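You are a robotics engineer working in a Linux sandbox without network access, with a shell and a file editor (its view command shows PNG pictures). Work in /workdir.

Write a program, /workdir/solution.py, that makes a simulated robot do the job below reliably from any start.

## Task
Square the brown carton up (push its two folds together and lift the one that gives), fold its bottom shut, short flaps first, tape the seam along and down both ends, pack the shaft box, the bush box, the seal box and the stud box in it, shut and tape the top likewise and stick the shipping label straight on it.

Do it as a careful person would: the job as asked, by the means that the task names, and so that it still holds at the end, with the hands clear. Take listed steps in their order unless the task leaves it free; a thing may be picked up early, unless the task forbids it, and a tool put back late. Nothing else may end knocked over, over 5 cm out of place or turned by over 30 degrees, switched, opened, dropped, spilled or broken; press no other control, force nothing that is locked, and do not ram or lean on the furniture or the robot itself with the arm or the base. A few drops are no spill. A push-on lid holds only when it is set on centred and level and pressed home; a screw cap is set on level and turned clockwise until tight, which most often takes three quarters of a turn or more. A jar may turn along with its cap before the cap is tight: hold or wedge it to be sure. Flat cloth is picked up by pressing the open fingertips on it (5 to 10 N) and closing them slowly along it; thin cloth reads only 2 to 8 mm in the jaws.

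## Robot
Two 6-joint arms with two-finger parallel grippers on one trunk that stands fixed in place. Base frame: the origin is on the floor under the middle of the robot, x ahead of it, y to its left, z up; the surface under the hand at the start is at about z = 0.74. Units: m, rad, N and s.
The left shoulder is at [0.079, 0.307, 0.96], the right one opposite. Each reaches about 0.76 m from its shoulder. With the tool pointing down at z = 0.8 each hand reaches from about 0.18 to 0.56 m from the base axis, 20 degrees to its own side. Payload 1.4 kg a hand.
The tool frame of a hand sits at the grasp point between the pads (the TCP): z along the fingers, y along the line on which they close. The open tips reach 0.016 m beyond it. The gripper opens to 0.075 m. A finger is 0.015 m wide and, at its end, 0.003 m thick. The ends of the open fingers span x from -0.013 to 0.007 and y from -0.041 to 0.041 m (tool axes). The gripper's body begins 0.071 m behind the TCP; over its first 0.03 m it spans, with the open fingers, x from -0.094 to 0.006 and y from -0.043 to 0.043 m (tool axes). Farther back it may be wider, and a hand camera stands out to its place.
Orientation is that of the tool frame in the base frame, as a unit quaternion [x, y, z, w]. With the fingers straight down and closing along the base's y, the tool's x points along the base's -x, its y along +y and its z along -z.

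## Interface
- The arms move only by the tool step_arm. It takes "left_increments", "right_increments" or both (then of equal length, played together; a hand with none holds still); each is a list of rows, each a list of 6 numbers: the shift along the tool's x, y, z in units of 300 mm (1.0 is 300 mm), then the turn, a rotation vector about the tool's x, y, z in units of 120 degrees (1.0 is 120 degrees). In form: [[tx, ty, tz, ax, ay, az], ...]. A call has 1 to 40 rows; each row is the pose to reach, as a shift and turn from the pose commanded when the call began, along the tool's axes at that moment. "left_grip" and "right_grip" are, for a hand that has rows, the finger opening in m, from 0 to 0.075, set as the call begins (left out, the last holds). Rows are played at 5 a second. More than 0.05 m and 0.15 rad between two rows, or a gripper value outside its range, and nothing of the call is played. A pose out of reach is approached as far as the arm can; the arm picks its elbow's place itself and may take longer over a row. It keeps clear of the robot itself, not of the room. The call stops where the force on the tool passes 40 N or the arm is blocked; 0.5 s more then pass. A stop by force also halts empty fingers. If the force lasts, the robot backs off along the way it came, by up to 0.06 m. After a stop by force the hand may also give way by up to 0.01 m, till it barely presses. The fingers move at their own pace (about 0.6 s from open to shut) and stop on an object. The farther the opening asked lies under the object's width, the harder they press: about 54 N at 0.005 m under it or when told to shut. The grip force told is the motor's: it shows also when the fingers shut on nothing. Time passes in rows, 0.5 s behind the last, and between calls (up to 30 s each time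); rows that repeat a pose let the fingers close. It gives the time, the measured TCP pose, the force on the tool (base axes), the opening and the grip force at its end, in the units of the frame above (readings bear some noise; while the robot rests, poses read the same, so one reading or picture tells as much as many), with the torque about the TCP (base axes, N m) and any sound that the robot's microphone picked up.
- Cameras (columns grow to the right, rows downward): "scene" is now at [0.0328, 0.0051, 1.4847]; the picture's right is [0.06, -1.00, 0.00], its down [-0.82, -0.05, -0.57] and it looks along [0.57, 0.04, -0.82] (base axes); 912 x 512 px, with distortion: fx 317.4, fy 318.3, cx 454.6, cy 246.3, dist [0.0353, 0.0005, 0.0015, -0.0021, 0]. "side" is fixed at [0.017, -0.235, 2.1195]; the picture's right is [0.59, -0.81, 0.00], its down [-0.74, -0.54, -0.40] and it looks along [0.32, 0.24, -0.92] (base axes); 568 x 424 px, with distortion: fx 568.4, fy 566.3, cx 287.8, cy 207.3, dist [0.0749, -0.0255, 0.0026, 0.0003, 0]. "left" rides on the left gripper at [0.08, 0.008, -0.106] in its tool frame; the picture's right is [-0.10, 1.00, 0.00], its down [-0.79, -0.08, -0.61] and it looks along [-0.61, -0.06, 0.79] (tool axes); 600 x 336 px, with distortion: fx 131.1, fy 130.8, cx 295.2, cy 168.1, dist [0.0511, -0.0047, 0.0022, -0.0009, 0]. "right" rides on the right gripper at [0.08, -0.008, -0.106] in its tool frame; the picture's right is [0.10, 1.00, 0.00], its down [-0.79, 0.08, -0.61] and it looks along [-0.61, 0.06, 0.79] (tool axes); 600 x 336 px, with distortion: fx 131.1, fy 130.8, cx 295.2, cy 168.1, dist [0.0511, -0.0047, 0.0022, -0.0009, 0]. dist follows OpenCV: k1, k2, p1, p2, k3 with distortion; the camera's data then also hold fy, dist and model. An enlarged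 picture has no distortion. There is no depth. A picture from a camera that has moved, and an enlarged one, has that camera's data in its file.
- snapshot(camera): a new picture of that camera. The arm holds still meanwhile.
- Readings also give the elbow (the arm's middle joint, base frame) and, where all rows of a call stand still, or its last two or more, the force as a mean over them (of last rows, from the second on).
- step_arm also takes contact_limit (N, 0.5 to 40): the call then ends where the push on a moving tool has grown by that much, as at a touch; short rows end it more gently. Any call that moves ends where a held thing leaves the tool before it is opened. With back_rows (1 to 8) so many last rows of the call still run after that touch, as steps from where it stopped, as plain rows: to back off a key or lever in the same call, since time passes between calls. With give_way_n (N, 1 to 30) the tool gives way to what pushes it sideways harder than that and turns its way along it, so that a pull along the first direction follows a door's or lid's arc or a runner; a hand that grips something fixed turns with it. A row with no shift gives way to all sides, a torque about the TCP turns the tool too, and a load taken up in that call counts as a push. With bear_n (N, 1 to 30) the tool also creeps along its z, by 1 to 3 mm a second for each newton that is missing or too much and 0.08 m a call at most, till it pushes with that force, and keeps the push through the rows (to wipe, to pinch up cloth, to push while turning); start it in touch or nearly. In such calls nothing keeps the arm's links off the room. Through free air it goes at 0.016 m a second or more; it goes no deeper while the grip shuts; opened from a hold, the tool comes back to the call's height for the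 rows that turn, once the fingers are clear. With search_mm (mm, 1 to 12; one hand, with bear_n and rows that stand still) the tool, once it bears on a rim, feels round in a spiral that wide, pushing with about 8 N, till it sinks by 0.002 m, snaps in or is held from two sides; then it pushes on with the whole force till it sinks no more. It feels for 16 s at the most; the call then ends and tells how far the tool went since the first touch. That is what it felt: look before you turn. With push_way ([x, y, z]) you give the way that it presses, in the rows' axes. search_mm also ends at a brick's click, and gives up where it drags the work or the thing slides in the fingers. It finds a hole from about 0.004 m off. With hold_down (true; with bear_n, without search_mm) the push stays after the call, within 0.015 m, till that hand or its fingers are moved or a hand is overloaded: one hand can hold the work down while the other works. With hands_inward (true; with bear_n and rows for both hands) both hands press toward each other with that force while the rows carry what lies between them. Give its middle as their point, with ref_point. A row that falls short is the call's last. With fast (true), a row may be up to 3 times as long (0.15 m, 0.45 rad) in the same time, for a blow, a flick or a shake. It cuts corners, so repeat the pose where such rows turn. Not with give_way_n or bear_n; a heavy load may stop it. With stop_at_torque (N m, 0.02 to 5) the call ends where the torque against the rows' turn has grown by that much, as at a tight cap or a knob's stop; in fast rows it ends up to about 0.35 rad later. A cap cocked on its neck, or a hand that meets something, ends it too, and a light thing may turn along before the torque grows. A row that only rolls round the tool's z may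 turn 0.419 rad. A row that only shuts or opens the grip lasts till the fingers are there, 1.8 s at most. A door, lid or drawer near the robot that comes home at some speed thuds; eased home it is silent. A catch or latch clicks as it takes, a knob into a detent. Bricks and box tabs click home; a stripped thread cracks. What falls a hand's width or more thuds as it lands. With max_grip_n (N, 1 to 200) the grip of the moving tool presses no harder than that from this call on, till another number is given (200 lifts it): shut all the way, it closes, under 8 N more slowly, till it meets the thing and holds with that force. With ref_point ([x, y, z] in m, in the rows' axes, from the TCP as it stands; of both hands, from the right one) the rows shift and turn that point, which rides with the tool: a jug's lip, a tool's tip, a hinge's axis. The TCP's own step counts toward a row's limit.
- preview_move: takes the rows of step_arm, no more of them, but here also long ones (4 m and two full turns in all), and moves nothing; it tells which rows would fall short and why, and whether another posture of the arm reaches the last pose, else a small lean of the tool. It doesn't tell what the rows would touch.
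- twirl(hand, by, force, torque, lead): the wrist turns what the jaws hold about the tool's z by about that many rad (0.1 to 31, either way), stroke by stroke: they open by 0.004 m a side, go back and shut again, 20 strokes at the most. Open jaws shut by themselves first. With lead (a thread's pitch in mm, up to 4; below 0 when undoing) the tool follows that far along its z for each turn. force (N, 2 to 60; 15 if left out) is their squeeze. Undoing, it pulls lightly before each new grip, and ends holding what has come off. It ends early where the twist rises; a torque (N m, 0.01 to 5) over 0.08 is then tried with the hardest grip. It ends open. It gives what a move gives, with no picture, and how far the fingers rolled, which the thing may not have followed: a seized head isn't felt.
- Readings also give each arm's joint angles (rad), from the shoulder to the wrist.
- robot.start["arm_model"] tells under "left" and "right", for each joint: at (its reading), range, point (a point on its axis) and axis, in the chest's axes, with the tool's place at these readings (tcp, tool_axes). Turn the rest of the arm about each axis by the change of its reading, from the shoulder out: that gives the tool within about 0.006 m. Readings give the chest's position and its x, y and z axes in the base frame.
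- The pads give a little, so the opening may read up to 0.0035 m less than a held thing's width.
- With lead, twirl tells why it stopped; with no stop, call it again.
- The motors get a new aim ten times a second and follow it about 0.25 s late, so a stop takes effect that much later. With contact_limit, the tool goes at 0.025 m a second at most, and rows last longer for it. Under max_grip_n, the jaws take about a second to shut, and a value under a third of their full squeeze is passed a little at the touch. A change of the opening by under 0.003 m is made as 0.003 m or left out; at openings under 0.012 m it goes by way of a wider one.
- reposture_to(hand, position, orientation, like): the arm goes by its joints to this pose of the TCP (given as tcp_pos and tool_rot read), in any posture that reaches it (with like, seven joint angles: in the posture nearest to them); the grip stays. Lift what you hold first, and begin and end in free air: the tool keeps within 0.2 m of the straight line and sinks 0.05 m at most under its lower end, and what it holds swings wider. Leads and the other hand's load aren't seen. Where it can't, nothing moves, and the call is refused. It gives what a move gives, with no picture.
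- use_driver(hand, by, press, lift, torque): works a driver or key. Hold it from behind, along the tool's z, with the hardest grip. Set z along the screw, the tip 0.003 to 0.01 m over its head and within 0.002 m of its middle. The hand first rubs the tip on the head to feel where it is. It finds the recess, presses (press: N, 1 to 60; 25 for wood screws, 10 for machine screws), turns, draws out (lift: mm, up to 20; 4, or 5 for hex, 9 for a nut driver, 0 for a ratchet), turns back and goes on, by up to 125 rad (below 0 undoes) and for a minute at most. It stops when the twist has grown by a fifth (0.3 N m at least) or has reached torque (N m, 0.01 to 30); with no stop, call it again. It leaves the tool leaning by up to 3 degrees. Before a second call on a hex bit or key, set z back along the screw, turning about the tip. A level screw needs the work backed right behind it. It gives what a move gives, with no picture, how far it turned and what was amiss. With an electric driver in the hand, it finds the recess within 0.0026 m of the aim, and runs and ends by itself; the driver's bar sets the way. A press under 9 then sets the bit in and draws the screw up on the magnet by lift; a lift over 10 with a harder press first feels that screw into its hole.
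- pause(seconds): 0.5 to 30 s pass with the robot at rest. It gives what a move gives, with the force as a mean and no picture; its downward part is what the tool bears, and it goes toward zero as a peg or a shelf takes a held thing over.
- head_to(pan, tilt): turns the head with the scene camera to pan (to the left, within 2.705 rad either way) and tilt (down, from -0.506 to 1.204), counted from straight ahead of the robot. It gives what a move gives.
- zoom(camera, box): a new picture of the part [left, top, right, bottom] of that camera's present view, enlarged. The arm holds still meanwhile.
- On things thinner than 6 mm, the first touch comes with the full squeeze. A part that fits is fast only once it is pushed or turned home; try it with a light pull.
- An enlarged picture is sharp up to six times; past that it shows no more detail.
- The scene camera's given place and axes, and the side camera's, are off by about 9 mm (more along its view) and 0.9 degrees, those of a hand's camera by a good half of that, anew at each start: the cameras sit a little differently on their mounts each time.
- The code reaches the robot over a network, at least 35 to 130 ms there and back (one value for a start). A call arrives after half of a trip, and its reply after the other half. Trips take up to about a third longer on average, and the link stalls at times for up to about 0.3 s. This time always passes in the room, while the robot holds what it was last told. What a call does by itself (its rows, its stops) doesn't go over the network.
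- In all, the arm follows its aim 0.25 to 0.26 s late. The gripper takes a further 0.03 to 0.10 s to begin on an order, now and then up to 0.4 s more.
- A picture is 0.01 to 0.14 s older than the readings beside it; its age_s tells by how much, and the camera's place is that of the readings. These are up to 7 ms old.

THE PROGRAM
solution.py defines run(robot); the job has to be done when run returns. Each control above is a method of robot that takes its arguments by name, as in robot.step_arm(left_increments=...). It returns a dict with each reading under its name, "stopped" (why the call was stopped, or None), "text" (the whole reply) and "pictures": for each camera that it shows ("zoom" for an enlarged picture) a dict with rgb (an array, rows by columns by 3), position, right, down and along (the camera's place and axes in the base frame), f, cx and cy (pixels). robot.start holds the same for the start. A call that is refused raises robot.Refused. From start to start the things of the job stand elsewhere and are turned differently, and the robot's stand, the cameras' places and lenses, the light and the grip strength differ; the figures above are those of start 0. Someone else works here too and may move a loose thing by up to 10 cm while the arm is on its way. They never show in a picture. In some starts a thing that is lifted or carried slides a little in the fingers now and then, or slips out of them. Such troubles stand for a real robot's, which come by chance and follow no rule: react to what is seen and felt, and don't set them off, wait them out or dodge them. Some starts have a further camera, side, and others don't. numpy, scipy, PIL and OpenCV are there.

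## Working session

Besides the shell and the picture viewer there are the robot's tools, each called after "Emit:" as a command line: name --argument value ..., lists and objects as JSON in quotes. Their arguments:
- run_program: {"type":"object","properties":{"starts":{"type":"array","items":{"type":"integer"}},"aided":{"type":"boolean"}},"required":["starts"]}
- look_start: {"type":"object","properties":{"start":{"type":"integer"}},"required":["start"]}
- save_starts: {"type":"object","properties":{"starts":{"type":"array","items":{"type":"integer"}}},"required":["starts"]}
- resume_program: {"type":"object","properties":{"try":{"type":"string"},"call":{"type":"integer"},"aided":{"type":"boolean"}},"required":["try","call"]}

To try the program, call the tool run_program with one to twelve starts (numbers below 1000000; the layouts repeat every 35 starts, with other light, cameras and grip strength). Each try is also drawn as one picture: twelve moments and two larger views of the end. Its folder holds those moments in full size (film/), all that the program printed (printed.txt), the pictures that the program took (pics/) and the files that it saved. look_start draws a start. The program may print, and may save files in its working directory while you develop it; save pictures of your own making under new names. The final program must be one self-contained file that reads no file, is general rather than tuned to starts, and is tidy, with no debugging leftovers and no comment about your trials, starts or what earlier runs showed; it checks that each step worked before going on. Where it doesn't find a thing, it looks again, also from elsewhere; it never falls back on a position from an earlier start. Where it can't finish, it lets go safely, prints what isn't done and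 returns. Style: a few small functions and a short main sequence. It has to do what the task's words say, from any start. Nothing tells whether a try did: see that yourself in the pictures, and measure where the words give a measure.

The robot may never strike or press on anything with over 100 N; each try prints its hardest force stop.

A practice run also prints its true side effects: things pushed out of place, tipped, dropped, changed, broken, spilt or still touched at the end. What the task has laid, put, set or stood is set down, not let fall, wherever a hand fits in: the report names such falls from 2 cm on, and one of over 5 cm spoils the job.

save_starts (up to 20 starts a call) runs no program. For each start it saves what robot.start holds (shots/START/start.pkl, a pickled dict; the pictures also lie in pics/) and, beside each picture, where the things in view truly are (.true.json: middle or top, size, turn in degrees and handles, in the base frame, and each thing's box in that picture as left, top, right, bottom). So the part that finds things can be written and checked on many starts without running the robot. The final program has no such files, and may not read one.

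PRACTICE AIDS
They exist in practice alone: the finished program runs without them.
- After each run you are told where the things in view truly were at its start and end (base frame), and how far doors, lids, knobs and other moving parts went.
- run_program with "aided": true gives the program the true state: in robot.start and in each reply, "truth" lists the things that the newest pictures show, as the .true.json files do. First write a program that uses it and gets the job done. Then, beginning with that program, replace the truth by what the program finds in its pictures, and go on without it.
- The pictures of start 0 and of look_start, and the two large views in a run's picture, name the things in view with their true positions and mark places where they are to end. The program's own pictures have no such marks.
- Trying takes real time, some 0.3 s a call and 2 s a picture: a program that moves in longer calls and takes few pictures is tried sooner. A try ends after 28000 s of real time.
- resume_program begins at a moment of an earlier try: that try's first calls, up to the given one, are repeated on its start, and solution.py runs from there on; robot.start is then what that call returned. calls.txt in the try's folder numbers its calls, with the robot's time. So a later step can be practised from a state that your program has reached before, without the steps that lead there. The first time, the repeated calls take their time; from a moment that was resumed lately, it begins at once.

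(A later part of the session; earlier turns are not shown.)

```bash
cd /workdir; ls; cat solution.py; echo ------; cat dev/dv.py; echo ------; cat dev/ex.py; echo -----; cat dev/kin.py
```

```text
dev
mont.py
pics
runs
shots
solution.py
start0
tools_ov.py
v
import sys; sys.path.insert(0,'/workdir/dev')
from ex import *
def run(robot):
    g=resume(robot,'045_start31',7); g.snap('scene'); t=g.truth()['red tape gun']; W=pose(t['centre'],turn(Z,t['yaw']))
    r=(W@[0.135,-0.04,0.02,1])[:3]; r2=r-0.02*Z
    g.move(right=[top(r+[0,0.085,0.1],90),top(r+[0,0.085,0.04],90)],j=True); g.zoom('right',r,0.04,'a')
    g.move(right=[top(r+[0,0.085,0.08],90),top(r+[0.0,0,0.08],0),top(r+[0.0,0,0.04],0)],j=True); g.zoom('right',r2,0.04,'b')
    g.move(right=top([0.3,-0.45,0.95],0),j=True); g.snap('scene'); g.zoom('scene',[0.74,0.08,0.80],0.1,'d');g.zoom('scene',[0.74,-0.05,0.85],0.1,'e')
    g.end()
------
import numpy as np, pickle, json, os
from PIL import Image
from kin import *
np.set_printoptions(precision=4,suppress=True,linewidth=200)
DOWN=axes(-Z,-X)
def between(A,B,s):
    dv=Rot.from_matrix(A[:3,:3].T@B[:3,:3]).as_rotvec()
    return pose(A[:3,3]+s*(B[:3,3]-A[:3,3]),A[:3,:3]@Rot.from_rotvec(s*dv).as_matrix())
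def gap(A,B):
    return np.linalg.norm(A[:3,3]-B[:3,3]), Rot.from_matrix(A[:3,:3].T@B[:3,:3]).magnitude()
class Rig:
    def __init__(s,robot,cmd=None):
        s.robot=robot; s.now={}; s.take(robot.start); s.cmd=cmd or {h:s.at(h) for h in ('left','right')}; s.n=0; s.log=[]
    def take(s,r):
        s.now.update(r); s.last=r; return r
    def at(s,h): return pose(s.now[h+'_tcp_pos'],Rot.from_quat(s.now[h+'_tool_rot']).as_matrix())
    def call(s,name,**k):
        s.n+=1; r=s.take(getattr(s.robot,name)(**k)); return r
    def play(s,paths,grip=None,**opt):
        n=max(len(p) for p in paths.values())
        for h,p in paths.items():
            m=[margin(h,T) for T in p]; i=int(np.argmin(m))
            if m[i]<0: print('  MARGIN',h,i,len(p),round(m[i],2),p[i][:3,3],ik(h,p[i]))
        for i in range(0,n,40):
            k=dict(opt)
            for h,p in paths.items():
                p=(list(p)+[p[-1]]*n)[i:min(n,i+40)]; inv=np.linalg.inv(s.cmd[h]); rows=[]
                for T in p:
                    D=inv@T; rows.append([float(v) for v in np.r_[D[:3,3]/0.3,Rot.from_matrix(D[:3,:3]).as_rotvec()/np.radians(120)]])
                k[h+'_increments']=rows
                if grip and h in grip and i==0: k[h+'_grip']=grip[h]
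            r=s.call('step_arm',**k)
            short=[v for a,v in r.items() if 'out of reach' in a]
            for h,p in paths.items(): s.cmd[h]=p[min(len(p),i+40)-1]
            if not (r['stopped'] or short): s.log.append(({h:s.cmd[h] for h in s.cmd},{a:b for a,b in r.items() if a not in('text','pictures')})); pickle.dump(s.log,open('log.pk','wb'))
            if r['stopped'] or short:
                print('  STOP',s.n,(r['stopped'] or '')[:90],[x[:90] for x in short])
                if short and not getattr(s,'lax',0): s.end(); raise SystemExit
                for h in paths: s.cmd[h]=s.at(h)
                return r
        return r
    def move(s,left=None,right=None,v=0.04,w=0.13,grip=None,hold=0,j=False,**opt):
        goals={h:(g if isinstance(g,list) else [g]) for h,g in (('left',left),('right',right)) if g is not None}
        paths={h:[] for h in goals}; cur={h:s.cmd[h] for h in goals}
        for k in range(max(len(g) for g in goals.values())):
            nxt={h:g[min(k,len(g)-1)] for h,g in goals.items()}
            n=max(1,int(np.ceil(max(max(gap(cur[h],nxt[h])[0]/v,gap(cur[h],nxt[h])[1]/w) for h in goals))))
            if j:
                n=int(n*1.4)+1
                for h in goals:
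                    a,b=ik(h,cur[h]),ik(h,nxt[h]); paths[h]+=[links(h,a+(b-a)*(i+1)/n)[-1] for i in range(n)]
            else:
                for h in goals: paths[h]+=[between(cur[h],nxt[h],(i+1)/n) for i in range(n)]
            cur=nxt
        for h in goals: paths[h]+=[paths[h][-1]]*hold
        return s.play(paths,grip,**opt)
    def grip(s,h,o,**opt): return s.play({h:[s.cmd[h]]*3},{h:o},**opt)
    def jump(s,h,T,**k):
        r=s.call('reposture_to',hand=h,position=[float(v) for v in T[:3,3]],orientation=[float(v) for v in Rot.from_matrix(T[:3,:3]).as_quat()],**k); s.cmd[h]=T; return r
    def settle(s,h,T,n=2):
        for _ in range(n):
            A=s.at(h); C=s.cmd[h]
            s.move(**{h:pose(C[:3,3]+T[:3,3]-A[:3,3],T[:3,:3]@A[:3,:3].T@C[:3,:3])})
    def show(s,h,tag=''):
        A=s.at(h);C=s.cmd[h]
        print(f"{tag} #{s.n} {h[0]} at {A[:3,3].round(3)} d_mm {((A-C)[:3,3]*1000).round(1)} d_deg {np.degrees(Rot.from_matrix(A[:3,:3]@C[:3,:3].T).as_rotvec()).round(1)} F {s.now[h+'_ft_force']} M {s.now[h+'_ft_torque']} o {s.now[h+'_opening']} g {s.now[h+'_gripper_force']}")
    def snap(s,cam,name=None):
        p=s.call('snapshot',camera=cam)['pictures'][cam]; s.cams=getattr(s,'cams',{}); s.cams[cam]=p
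        if name: Image.fromarray(p['rgb']).save(name+'.png')
        return p
    def zoom(s,cam,c,rad,name=None):
        p=getattr(s,'cams',{}).get(cam)
        if p is None or cam in ('left','right'): p=s.snap(cam)
        d=np.asarray(c)-p['position']; z=d@p['along']; u=p['cx']+p['f']*(d@p['right'])/z; v=p['cy']+p['f']*(d@p['down'])/z; r=p['f']*rad/z
        H,W=p['rgb'].shape[:2]; a=W/H
        box=[int(max(0,u-r*a)),int(max(0,v-r)),int(min(W,u+r*a)),int(min(H,v+r))]
        q=s.call('zoom',camera=cam,box=box)['pictures']['zoom']
        if name:
            Image.fromarray(q['rgb']).save(name+'.png'); pickle.dump({**{k:v for k,v in q.items() if k!='rgb'},'L':s.at('left'),'R':s.at('right'),'truth':s.now.get('truth')},open(name+'.pkl','wb'))
        return q
    def truth(s):
        s.tr=getattr(s,'tr',{})
        s.tr.update({t['name'].replace('brown carton ','').replace('brown ',''):t for t in s.now.get('truth',[])}); return s.tr
def state(g,tag=''):
    t=g.truth(); now={x['name'] for x in g.now.get('truth',[])}
    s=' '.join(f"{''.join(w[0] for w in k.split())}={v['now']:.0f}" for k,v in sorted(t.items()) if 'now' in v and v['name'] in now)
    c=t.get('carton',{}); print('   ',tag,s,'| root',c.get('centre'),c.get('yaw'),c.get('tilt'), '' if c.get('name') in now else '(old)')
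def save(g,name): pickle.dump((g.cmd,getattr(g,'mem',{})),open(name+'.pk','wb')); print('SAVE',name,g.n)
def load(robot,path):
    cmd,mem=pickle.load(open('/workdir/runs/'+path+'.pk','rb')); g=Rig(robot,cmd); g.mem=mem; return g
def tip(p,R,d=0.016): return pose(np.asarray(p,float)-d*R[:,2],R)
def sh(g,h):
    A=g.at(h);C=g.cmd[h]; f=lambda v,n=0:','.join(f'{x:.{n}f}' for x in v)
    return f"{h[0].upper()}({f(A[:3,3]*1000)}) d({f((A-C)[:3,3]*1000)}) r({f(np.degrees(Rot.from_matrix(A[:3,:3]@C[:3,:3].T).as_rotvec()))}) F({f(g.now[h+'_ft_force'])}) o{g.now[h+'_opening']*1000:.0f}"
def line(g,tag='',hands='lr'):
    t=g.truth(); now={x['name'] for x in g.now.get('truth',[])}
    s=' '.join(f"{''.join(w[0] for w in k.split())}{v['now']:g}" for k,v in sorted(t.items()) if 'now' in v and v['name'] in now and v['now']!=0)
    c=t.get('carton',{}); 
    print(tag,f'#{g.n}',*[sh(g,h) for h in ('left','right') if h[0] in hands],'|',s,*([c['centre'],c['yaw'],c['tilt']] if c.get('name') in now else []))
def resume(robot,run,n):
    st=pickle.load(open(f'/workdir/runs/{run}/states.pk','rb')); cmd,mem,now=st[n]
    g=Rig(robot,dict(cmd)); g.now={**now,**g.now}; g.mem=mem; g.n=n; g.states={k:v for k,v in st.items() if k<=n}; return g
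_call=Rig.call
def _keep(s):
    s.states=getattr(s,'states',{}); s.states[s.n]=(dict(s.cmd),pickle.loads(pickle.dumps(getattr(s,'mem',{}))),{a:b for a,b in s.now.items() if a not in('text','pictures','truth')}); pickle.dump(s.states,open('states.pk','wb'))
def _c(s,name,**k):
    _keep(s); return _call(s,name,**k)
Rig.call=_c; Rig.end=_keep

def up(T,d): return pose(T[:3,3]+np.array(d,float),T[:3,:3])
def push(g,h,point=None):
    A=g.at(h); q=ik(h,A); tau=STIFF*(ik(h,g.cmd[h])-q); J=jacobian(h,q,A[:3,3]+0.016*A[:3,2] if point is None else point)[:3]
    w=np.array([1,1,1,3,3,3.]); return np.linalg.lstsq(J.T*w[:,None],tau*w,rcond=None)[0]
def hand_points(o):
    P=[]
    for s in (1,-1):
        f=np.array([[0.007,0,0.016],[-0.008,0,0.016],[0.007,0.003,0.016],[-0.008,0.003,0.016],[0.004,0,-0.068],[-0.088,0,-0.068],[0.004,0.02,-0.068],[-0.088,0.02,-0.068]])
        f[:,1]=s*(f[:,1]+o/2); P+=list(f)
    for bx in (((-0.094,0.006),(-0.043,0.043),(-0.071,-0.095)),((-0.074,-0.014),(-0.03,0.03),(-0.095,-0.2)),((0.075,0.105),(-0.022,0.022),(-0.105,-0.137))):
        P+=[[a,b,c] for a in bx[0] for b in bx[1] for c in bx[2]]
    return np.array(P)
def lowest(T,o): return (hand_points(o)@T[2,:3]).min()+T[2,3]
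def frame(g):
    """Tube from the truth: centre c, a toward the bottom end, l toward the left wall, w toward the back wall, shear."""
    t={x['name'].replace('brown carton ',''):x for x in g.now.get('truth',[])}; est=[]
    for k in ('left wall','right wall','back wall'):
        if k not in t: continue
        x=t[k]; c=np.array(x['centre']); a=unit(x['axis']); d=c-x['pivot']; d=unit(d-(d@a)*a)
        if k=='back wall': s=180-x['now']; l=d; w=turn(a,s-180)@l; c=c-0.087*w
        else: s=x['now']; w=d if k=='right wall' else -d; l=turn(a,180-s)@w; c=c+0.122*l*(1 if k=='right wall' else -1)
        est.append(np.r_[c,a,l,w,s])
    if not est: return None
    e=np.mean(est,0); return dict(c=e[:3],a=unit(e[3:6]),l=unit(e[6:9]),w=unit(e[9:12]),s=e[12])
def carry(g,P,motions,**opt):
    """Both hands ride the world motions (4x4) about the point P."""
    k={}
    for h in ('left','right'):
        C=g.cmd[h]; inv=np.linalg.inv(C); p=inv@np.r_[P,1]; rows=[]
        for M in motions:
            D=inv@M@C; rows.append([float(v) for v in np.r_[(D@p-p)[:3]/0.3,Rot.from_matrix(D[:3,:3]).as_rotvec()/np.radians(120)]])
        k[h+'_increments']=rows
    r=g.call('step_arm',ref_point=[float(v) for v in p[:3]],**k,**opt)
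    for h in ('left','right'): g.cmd[h]=motions[-1]@g.cmd[h]
    print('   ',r['stopped'],r['text'][-300:].replace('\n',' | '))
    return r
def about(P,R,d=(0,0,0)): return pose(np.asarray(P)+d-R@P,R)
------
from dv import *
def square(g,c,hold=30):
    g.move(left=tip(c+[0,0.135,0.12],DOWN),right=tip(c+[0,-0.305,0.12],DOWN),grip={'left':0,'right':0}); g.snap('scene')
    RL=turn(X,-45)@DOWN; RR=turn(X,45)@DOWN
    for zr in (0.004,0.001,0.007,-0.002,0.01):
        c=np.array(g.truth()['left wall']['centre']); c[2]=0.74; c[1]-=0.035
        L=c+[0,0.137,0]; Rr=c+[0,-0.307,zr]
        g.move(left=[tip(L+0.03*Z,RL),tip(L,RL)],right=[tip(Rr+0.03*Z,RR),tip(Rr,RR)],v=0.01)
        L=L-0.016*Y; Rr=Rr+0.016*Y
        g.move(left=tip(L,RL),right=tip(Rr,RR),v=0.005); f=22; out=[]
        for z in (0,0.01,0.025):
            g.move(left=loaded('left',tip(L,RL),-f*Y-2*Z,L),right=loaded('right',tip(Rr+z*Z,RR),f*Y+f*z/0.41*-Z+(z>0)*Z,Rr+z*Z),v=0.01,w=0.05,hold=3)
            out.append((frame(g)['s'].round(1),))
            if out[-1][0]>6: break
        print('square',zr,out)
        if out[-1][0]>6: break
        g.move(left=[tip(L,RL),tip(L+0.015*Y,RL),tip(L+0.015*Y+0.03*Z,RL)],right=[tip(Rr,RR),tip(Rr-0.015*Y,RR),tip(Rr-0.015*Y+0.03*Z,RR)],v=0.01,w=0.05)
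    else: raise SystemExit
    f=frame(g); c=f['c']-0.087*f['w']; c[2]=0.74; hinge=c-0.12*Y+0.004*Z; L=c+0.12*Y
    at=lambda a,r: hinge+r*np.array([0,-np.cos(np.radians(a)),np.sin(np.radians(a))])
    ls,rs=[],[]
    for a,f in ((16,14),(22,10),(30,7),(45,4),(60,3),(75,2),(90,2)):
        p=at(a,0.166); ls.append(loaded('left',tip(L,RL),-f*Y-3*Z,L)); rs.append(loaded('right',tip(p,RR),f*Y+1*Z,p))
    g.move(left=ls,right=rs,v=0.008,w=0.04); RL=turn(X,-62)@DOWN; ls,rs=[],[]
    for a in (95,105,115,125,133):
        p=at(a,0.17); ls.append(loaded('left',tip(L,RL),-4*Y-2*Z,L)); rs.append(loaded('right',tip(p,RR),unit(L-p)*4,p))
    g.move(left=ls,right=rs,v=0.006,w=0.06); g.call('pause',seconds=hold); a=g.truth()['left wall']['now']
    g.move(right=g.cmd['right']@pose([0,0,-0.1]),v=0.02)
    g.move(left=[up(g.at('left'),[0,0.015,0.01]),pose([c[0],c[1]+0.175,0.86],turn(Y,-15)@RL)],right=[up(g.cmd['right'],[0,0,0.03]),up(g.cmd['right'],[0,-0.16,0.03])],v=0.02); g.snap('scene')
    print('over',a,'rest',g.truth()['left wall']['now'],'#',g.n)
def rel(g):
    f=frame(g); out=''
    for h,sg in (('left',1),('right',-1)):
        p=(g.at(h)@[0,0,0.016,1])[:3]-f['c']-sg*0.122*f['l']; out+=f" {h[0]}({p@f['a']*1000:.0f},{p@f['w']*1000:.0f})"
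    return out+f" t{np.degrees(np.arctan2(f['a'][2],-f['a'][0])):.0f} s{f['s']:.0f}"
def top(p,yaw):
    """Tool down, closing across the direction yaw."""
    return pose(p,turn(Z,yaw)@DOWN)
def shift(g,h,p,yaw,q,yaw2,force=12):
    p=np.array(p,float); q=np.array(q,float)
    g.move(**{h:[top([p[0],p[1],0.90],yaw),top(p+0.05*Z,yaw)]},grip={h:0.075},j=True); g.move(**{h:top(p,yaw)},v=0.02)
    g.play({h:[g.cmd[h]]*6},{h:0},max_grip_n=force)
    g.move(**{h:[top(p+0.07*Z,yaw),top(q+0.07*Z,yaw2),top(q+0.003*Z,yaw2)]},v=0.025); print('held',g.now[h+'_opening'])
    g.grip(h,0.075,max_grip_n=200); g.move(**{h:top([q[0],q[1],0.90],yaw2)})
def both(c,p,s=65,out=0,F=0,half=0.12):
    R=turn(Y,p)@axes([0,-np.sin(np.radians(s)),-np.cos(np.radians(s))],Z)
    R2=turn(Y,p)@axes([0,np.sin(np.radians(s)),-np.cos(np.radians(s))],Z)
    P=np.array(c)+(half+out)*Y; Q=np.array(c)-(half+out)*Y
    return dict(left=loaded('left',tip(P-0.005*R[:,0],R),-F*Y,P),right=loaded('right',tip(Q-0.005*R2[:,0],R2),F*Y,Q))
def log(*a): print(*a,file=open('o.txt','a'))
def flaps(g):
    g.snap('scene'); return ' '.join(f"{''.join(w[0] for w in t['name'].split()[2:])}={t['now']:.0f}" for t in sorted(g.now['truth'],key=lambda t:t['name']) if 'now' in t)
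def side(h,s,p=0):
    """Leaning out by s, camera outward."""
    k=1 if h=='left' else -1; s=np.radians(s)
    return turn(Y,p)@axes([0,-k*np.sin(s),-np.cos(s)],[0,k*np.cos(s),-np.sin(s)])
ROLLER=np.array([0.141,-0.050,0])
GRIP=pose([-0.05,-0.0168,-0.004],axes(-Z,X))       # reversed grip, in the gun's frame
def gun_at(roller,beta,d=Y):
    """Gun with its roller's middle at roller, travelling along d; beta: its axis from straight down toward d."""
    b=np.radians(beta); x=np.sin(b)*d-np.cos(b)*Z; y=-np.cos(b)*d-np.sin(b)*Z; R=np.column_stack([x,y,np.cross(x,y)])
    return pose(np.asarray(roller)-R@ROLLER,R)
def gun_cmd(h,roller,beta,force=(0,0,0),d=Y,G=None,weight=4.5):
    W=gun_at(roller,beta,d); T=W@(GRIP if G is None else G); q=ik(h,T)
    tau=jacobian(h,q,np.asarray(roller,float))[:3].T@np.asarray(force,float)+jacobian(h,q,(W@[0.03,0,0,1])[:3])[:3].T@(weight*Z)
    return links(h,q+tau/STIFF)[-1]
-----
import numpy as np
from scipy.spatial.transform import Rotation as Rot

X, Y, Z = np.eye(3)
LOW = np.array([-2.583, -1.536, 0.035, -1.536, -1.536, -2.059])
HIGH = np.array([3.019, 2.059, 3.054, 1.536, 1.536, 2.059])
UPPER, FORE, FORE_BEND, WRIST, HAND = 0.264, 0.2522, 0.2402, 0.0739, np.array([0.044, 0, 0.1664])

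def turn(axis, deg):
    return Rot.from_rotvec(np.radians(deg) * np.asarray(axis, float) / np.linalg.norm(axis)).as_matrix()

def pose(p=(0, 0, 0), R=None):
    T = np.eye(4); T[:3, 3] = p
    if R is not None: T[:3, :3] = R
    return T

def unit(v):
    v = np.asarray(v, float); return v / np.linalg.norm(v)

def axes(z, x):
    z = unit(z); x = unit(np.asarray(x, float) - np.dot(x, z) * z)
    return np.column_stack([x, np.cross(z, x), z])

def ik(side, T):
    """yaw (ccw), shoulder, elbow, wrist pitch, wrist yaw, roll; None if too far."""
    R = T[:3, :3]
    p = T[:3, 3] - R @ HAND - [0.06, 0.3 if side == 'left' else -0.3, 0.96]
    yaw = np.arctan2(p[1], p[0])
    L = turn(Z, -np.degrees(yaw)) @ R
    z = L[:, 2]
    swing = np.arcsin(np.clip(z[1], -1, 1))
    pitch = np.arctan2(z[0], z[2])
    if pitch < -0.5: pitch += 2 * np.pi
    r, h = np.hypot(p[0], p[1]) - 0.02 - WRIST * np.sin(pitch), p[2] - WRIST * np.cos(pitch)
    c = (r * r + h * h - UPPER ** 2 - FORE ** 2) / (2 * UPPER * FORE)
    if abs(c) > 1: return None
    bend = np.arccos(c)
    sh = np.arctan2(r, h) - np.arctan2(FORE * np.sin(bend), UPPER + FORE * c)
    el = bend + FORE_BEND
    x0 = np.array([np.cos(pitch), 0, -np.sin(pitch)])
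    roll = np.arctan2(np.cross(x0, L[:, 0]) @ z, x0 @ L[:, 0])
    return np.array([yaw, sh, el, pitch - sh - el, swing, roll])

def margin(side, T):
    q = ik(side, T)
    if q is None: return -1.0
    return min((q - LOW)[1:].min(), (HIGH - q)[1:].min(), q[2] - FORE_BEND - 0.2, 1.9 - abs(q[0]))

def links(side, q):
    yaw, sh, el, wp, sw, roll = q
    Rz = turn(Z, np.degrees(yaw)); o = np.array([0.06, 0.3 if side == 'left' else -0.3, 0.96])
    d = lambda a: Rz @ np.array([np.sin(a), 0, np.cos(a)])
    s = o + 0.02 * Rz[:, 0]; e = s + UPPER * d(sh); w = e + FORE * d(sh + el - FORE_BEND); p5 = w + WRIST * d(sh + el + wp)
    R = Rz @ turn(Y, np.degrees(sh + el + wp)) @ turn(X, -np.degrees(sw)) @ turn(Z, np.degrees(roll))
    return s, e, w, p5, pose(p5 + R @ HAND, R)

STIFF = np.array([80., 80, 80, 10, 10, 10])
def jacobian(side, q, point=None):
    T = links(side, q)[-1]; J = np.zeros((6, 6)); point = T[:3, 3] if point is None else point
    for i in range(6):
        D = links(side, q + 1e-5 * np.eye(6)[i])[-1] @ np.linalg.inv(T)
        J[:3, i] = (D[:3, :3] @ point + D[:3, 3] - point) / 1e-5
        J[3:, i] = Rot.from_matrix(D[:3, :3]).as_rotvec() / 1e-5
    return J

def loaded(side, T, force, point=None):
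    """Command under which the hand stands at T while it pushes with force at point."""
    q = ik(side, T)
    return links(side, q + jacobian(side, q, point)[:3].T @ np.asarray(force, float) / STIFF)[-1]
```

```bash
cd /workdir; cat mont.py; ls runs | tail -20
```

```text
import sys
from PIL import Image
def mont(files,out,cols=2,scale=1.0):
    ims=[Image.open(f).convert('RGB') for f in files]
    if scale!=1: ims=[i.resize((int(i.width*scale),int(i.height*scale)),Image.LANCZOS) for i in ims]
    W=max(i.width for i in ims);H=max(i.height for i in ims)
    rows=(len(ims)+cols-1)//cols
    m=Image.new('RGB',(W*cols,H*rows))
    for k,i in enumerate(ims): m.paste(i,((k%cols)*W,(k//cols)*H))
    m.save(out)
if __name__=='__main__':
    mont(sys.argv[4:],sys.argv[1],int(sys.argv[2]),float(sys.argv[3]))
028_start101
028_start66
029_start66
030_start66
031_start31
032_start31
033_start31
034_start25
035_start25
036_start31
037_start31
038_start31
039_start31
040_start31
041_start31
042_start31
043_start31
044_start31
045_start31
046_start31
```

```bash
cd /workdir; sed -i "s/'045_start31',7/'045_start31',6/" solution.py
```

```text
(no output)
```

Emit:
resume_program --try "045_start31" --call 6 --aided true

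```text
start 31: the program ran to its end; ended at 30 s after 11 calls; force stops 0; side effects: none; picture: runs/047_start31/film.png
truly, at the start (base frame, m): brown carton middle [0.357, 0.168, 0.742], turned -90.0 degrees; shaft box middle [0.648, 0.315, 0.765], turned 13.0 degrees; brown carton inside top [0.313, 0.167, 0.828], turned -90.0 degrees; bush box middle [0.5, 0.406, 0.757], turned 10.0 degrees; seal box middle [0.57, 0.203, 0.753], turned 54.0 degrees; stud box middle [0.367, 0.39, 0.754], turned -4.0 degrees; shipping label middle [0.3, -0.462, 0.815], turned -118.0 degrees; brown carton back bottom flap middle [0.265, -0.003, 0.752], turned to 0.0 degrees (shut 90.0, open 0.0); brown carton back wall middle [0.359, -0.002, 0.752], turned to 178.0 degrees (shut 90.0, open 0.0); brown carton left bottom flap middle [0.267, 0.202, 0.749], turned to 0.0 degrees (shut 90.0, open 0.0); brown carton left wall middle [0.357, 0.203, 0.749], turned to 2.0 degrees (shut 90.0, open 0.0); brown carton back top flap middle [0.452, -0.001, 0.752], turned to 0.0 degrees (shut 90.0, open 0.0); brown carton front bottom flap middle [0.264, 0.167, 0.742], turned to 0.0 degrees (shut 90.0, open 0.0); brown carton left top flap middle [0.447, 0.204, 0.749], turned to 0.0 degrees (shut 90.0, open 0.0); brown carton front top flap middle [0.451, 0.168, 0.742], turned to 0.0 degrees (shut 90.0, open 0.0); red tape gun middle [0.48, -0.273, 0.769], turned 5.0 degrees
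truly, at the end (base frame, m): brown carton middle [0.357, 0.168, 0.742], turned -90.0 degrees; shaft box middle [0.648, 0.315, 0.765], turned 13.0 degrees; brown carton inside top [0.313, 0.167, 0.828], turned -90.0 degrees; bush box middle [0.5, 0.406, 0.757], turned 10.0 degrees; seal box middle [0.57, 0.203, 0.753], turned 54.0 degrees; stud box middle [0.367, 0.39, 0.754], turned -4.0 degrees; shipping label middle [0.3, -0.462, 0.815], turned -118.0 degrees; label feeder middle [0.323, -0.474, 0.777], turned -118.0 degrees; red tape gun middle [0.433, -0.297, 0.769], turned -70.0 degrees; brown carton left bottom flap middle [0.267, 0.202, 0.749], turned to 0.0 degrees (shut 90.0, open 0.0); brown carton left wall middle [0.357, 0.203, 0.749], turned to 2.0 degrees (shut 90.0, open 0.0); brown carton front bottom flap middle [0.264, 0.167, 0.742], turned to 0.0 degrees (shut 90.0, open 0.0); brown carton left top flap middle [0.447, 0.204, 0.749], turned to 0.0 degrees (shut 90.0, open 0.0); brown carton front top flap middle [0.451, 0.168, 0.742], turned to 0.0 degrees (shut 90.0, open 0.0); brown carton back wall middle [0.359, -0.002, 0.752], turned to 178.0 degrees (shut 90.0, open 0.0); brown carton back bottom flap middle [0.265, -0.003, 0.752], turned to 0.0 degrees (shut 90.0, open 0.0)
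truly, parts that move: brown carton back bottom flap turns from 90 (shut) to 0 (open) degrees: 0 at the start, 0 to 0 on the way, 0 at the end; brown carton back wall turns from 90 (shut) to 0 (open) degrees: 178 at the start, 178 to 178 on the way, 178 at the end; brown carton left bottom flap turns from 90 (shut) to 0 (open) degrees: 0 at the start, 0 to 0 on the way, 0 at the end; brown carton left wall turns from 90 (shut) to 0 (open) degrees: 2 at the start, 2 to 2 on the way, 2 at the end; brown carton back top flap turns from 90 (shut) to 0 (open) degrees: 0 at the start, 0 to 0 on the way, 0 at the end; brown carton front bottom flap turns from 90 (shut) to 0 (open) degrees: 0 at the start, 0 to 0 on the way, 0 at the end; brown carton left top flap turns from 90 (shut) to 0 (open) degrees: 0 at the start, 0 to 0 on the way, 0 at the end; brown carton front top flap turns from 90 (shut) to 0 (open) degrees: 0 at the start, 0 to 0 on the way, 0 at the end
```

```bash
cd /workdir; rm -f v/a.png; ls runs/047_start31; python3 mont.py v/a.png 2 0.9 runs/047_start31/{a,b,d,e}.png
```

```text
a.pkl
a.png
b.pkl
b.png
calls.txt
d.pkl
d.png
e.pkl
e.png
film
film.png
log.pk
pics
printed.txt
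solution.py
states.pk
```

View /workdir/v/a.png

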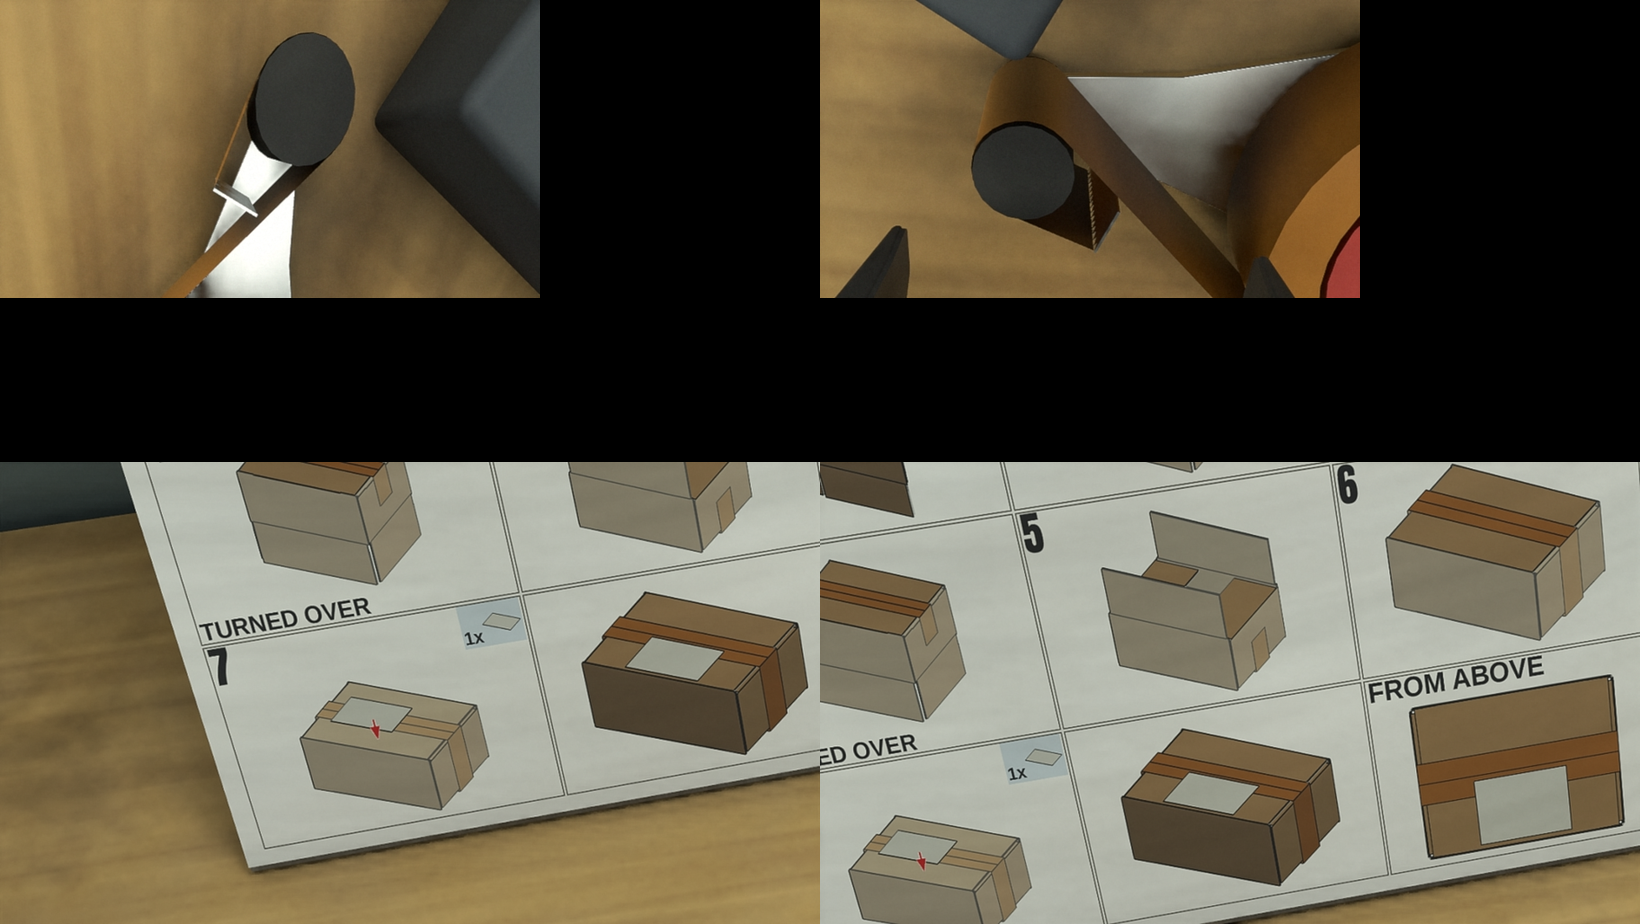

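```bash
cd /workdir; rm -f v/a.png; python3 mont.py v/a.png 1 2.2 runs/047_start31/{a,b}.png; cat runs/043_start31/solution.py; cat runs/044_start31/solution.py;  cat runs/044_start31/printed.txt | head -60
```

```text
import sys; sys.path.insert(0,'/workdir/dev')
from ex import *
def gun(g):
    g.snap('scene'); return [{k:v for k,v in t.items() if k not in('box','foot_top_z')} for t in g.now['truth'] if 'tape' in t['name']]
def run(robot):
    g=Rig(robot); t=g.truth()['red tape gun']
    h=np.array([*t['centre'][:2],0.765])+turn(Z,t['yaw'])@[-0.05,-0.0168,0]; q=np.array([0.46,-0.26,0.765])
    shift(g,'right',h,t['yaw'],q,-90,200); print(gun(g))
    g.move(right=[top(q+0.12*Z,0),top(q+0.12*Z,90),top(q+0.05*Z,90)]); g.move(right=top(q,90),v=0.02); g.grip('right',0)
    g.move(right=top(q+0.2*Z,90),v=0.02); g.show('right'); print(gun(g))
    p=np.array([0.44,-0.08,0.766]); P=np.array([0.38,0.26,0.751]); RL=turn(X,-30)@DOWN
    g.move(right=gun_cmd('right',p+0.1*Z,0),left=tip(P+0.05*Z,RL),grip={'left':0},j=True)
    g.move(right=gun_cmd('right',p+0.02*Z,0),left=loaded('left',tip(P,RL),-10*Z,P),v=0.015); print('SAVE',g.n,gun(g)); g.zoom('scene',p+0.05*Z,0.15,'a')
    for i,(dy,dz,F) in enumerate(((0,0,2),(0,0,5),(0.03,0,5),(0.06,0,5),(0.12,0,5),(0.12,0.03,0),(0.15,0.05,0))):
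        r=g.move(right=gun_cmd('right',p+[0,dy,dz],0,-F*Z),v=0.01); print(dy,dz,F,push(g,'right',p+[0,dy,dz]).round(1),gun(g),[v for k,v in r.items() if 'sound' in k])
        if i in(2,4,6): g.zoom('scene',p+[0,0.05,0.03],0.13,'b%d'%i)
    print(r['text'][-600:])
    g.end()
import sys; sys.path.insert(0,'/workdir/dev')
from ex import *
def run(robot):
    g=resume(robot,'043_start31',14); g.snap('scene')
    p=np.array([0.42,-0.07,0.766]); 
    g.zoom('left',p,0.07,'a')
    for i,(dy,dz,F) in enumerate(((0,0.02,0),(0,0,5),(0,0,10),(0.03,0,10),(0.06,0,10),(0.12,0,10),(0.12,0.03,0),(0.15,0.06,0))):
        r=g.move(right=gun_cmd('right',p+[0,dy,dz],0,-F*Z),v=0.01); print(dy,dz,F,push(g,'right',p+[0,dy,dz]).round(1),sh(g,'right'),[v for k,v in r.items() if 'sound' in k])
        if i in(2,5,7): g.zoom('left',p+[0,dy/2,0.0],0.07,'b%d'%i)
    g.zoom('side',p+[0,0.06,0],0.12,'c'); g.zoom('scene',p+[0,0.06,0],0.12,'d')
    g.end()
0 0.02 0 [-4.1 -1.5  7.7] R(426,-102,977) d(-3,-3,-30) r(-4,4,0) F(1,-1,-3) o22 []
0 0 5 [ 0.7  0.  -3.3] R(427,-102,970) d(4,4,21) r(4,-3,-0) F(-2,-1,6) o22 []
0 0 10 [ 1.4 -0.1 -8.5] R(426,-101,968) d(13,15,54) r(11,-9,-0) F(-0,-1,10) o22 []
0.03 0 10 [ 0.2  0.7 -8.3] R(426,-77,968) d(13,10,53) r(11,-9,-1) F(-2,-5,9) o22 []
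0.06 0 10 [ 0.3  1.  -8.7] R(427,-47,968) d(12,10,53) r(11,-8,-1) F(-1,-4,9) o22 []
0.12 0 10 [-0.2  1.  -8.5] R(427,12,968) d(11,10,53) r(12,-7,-1) F(-1,-2,11) o22 []
0.12 0.03 0 [-1.8 -1.1  5.9] R(424,17,985) d(-3,-4,-30) r(-5,3,-0) F(2,3,-7) o22 []
0.15 0.06 0 [-1.8 -1.1  5.2] R(425,47,1018) d(-1,-3,-28) r(-4,3,0) F(-0,-2,-5) o22 []
```

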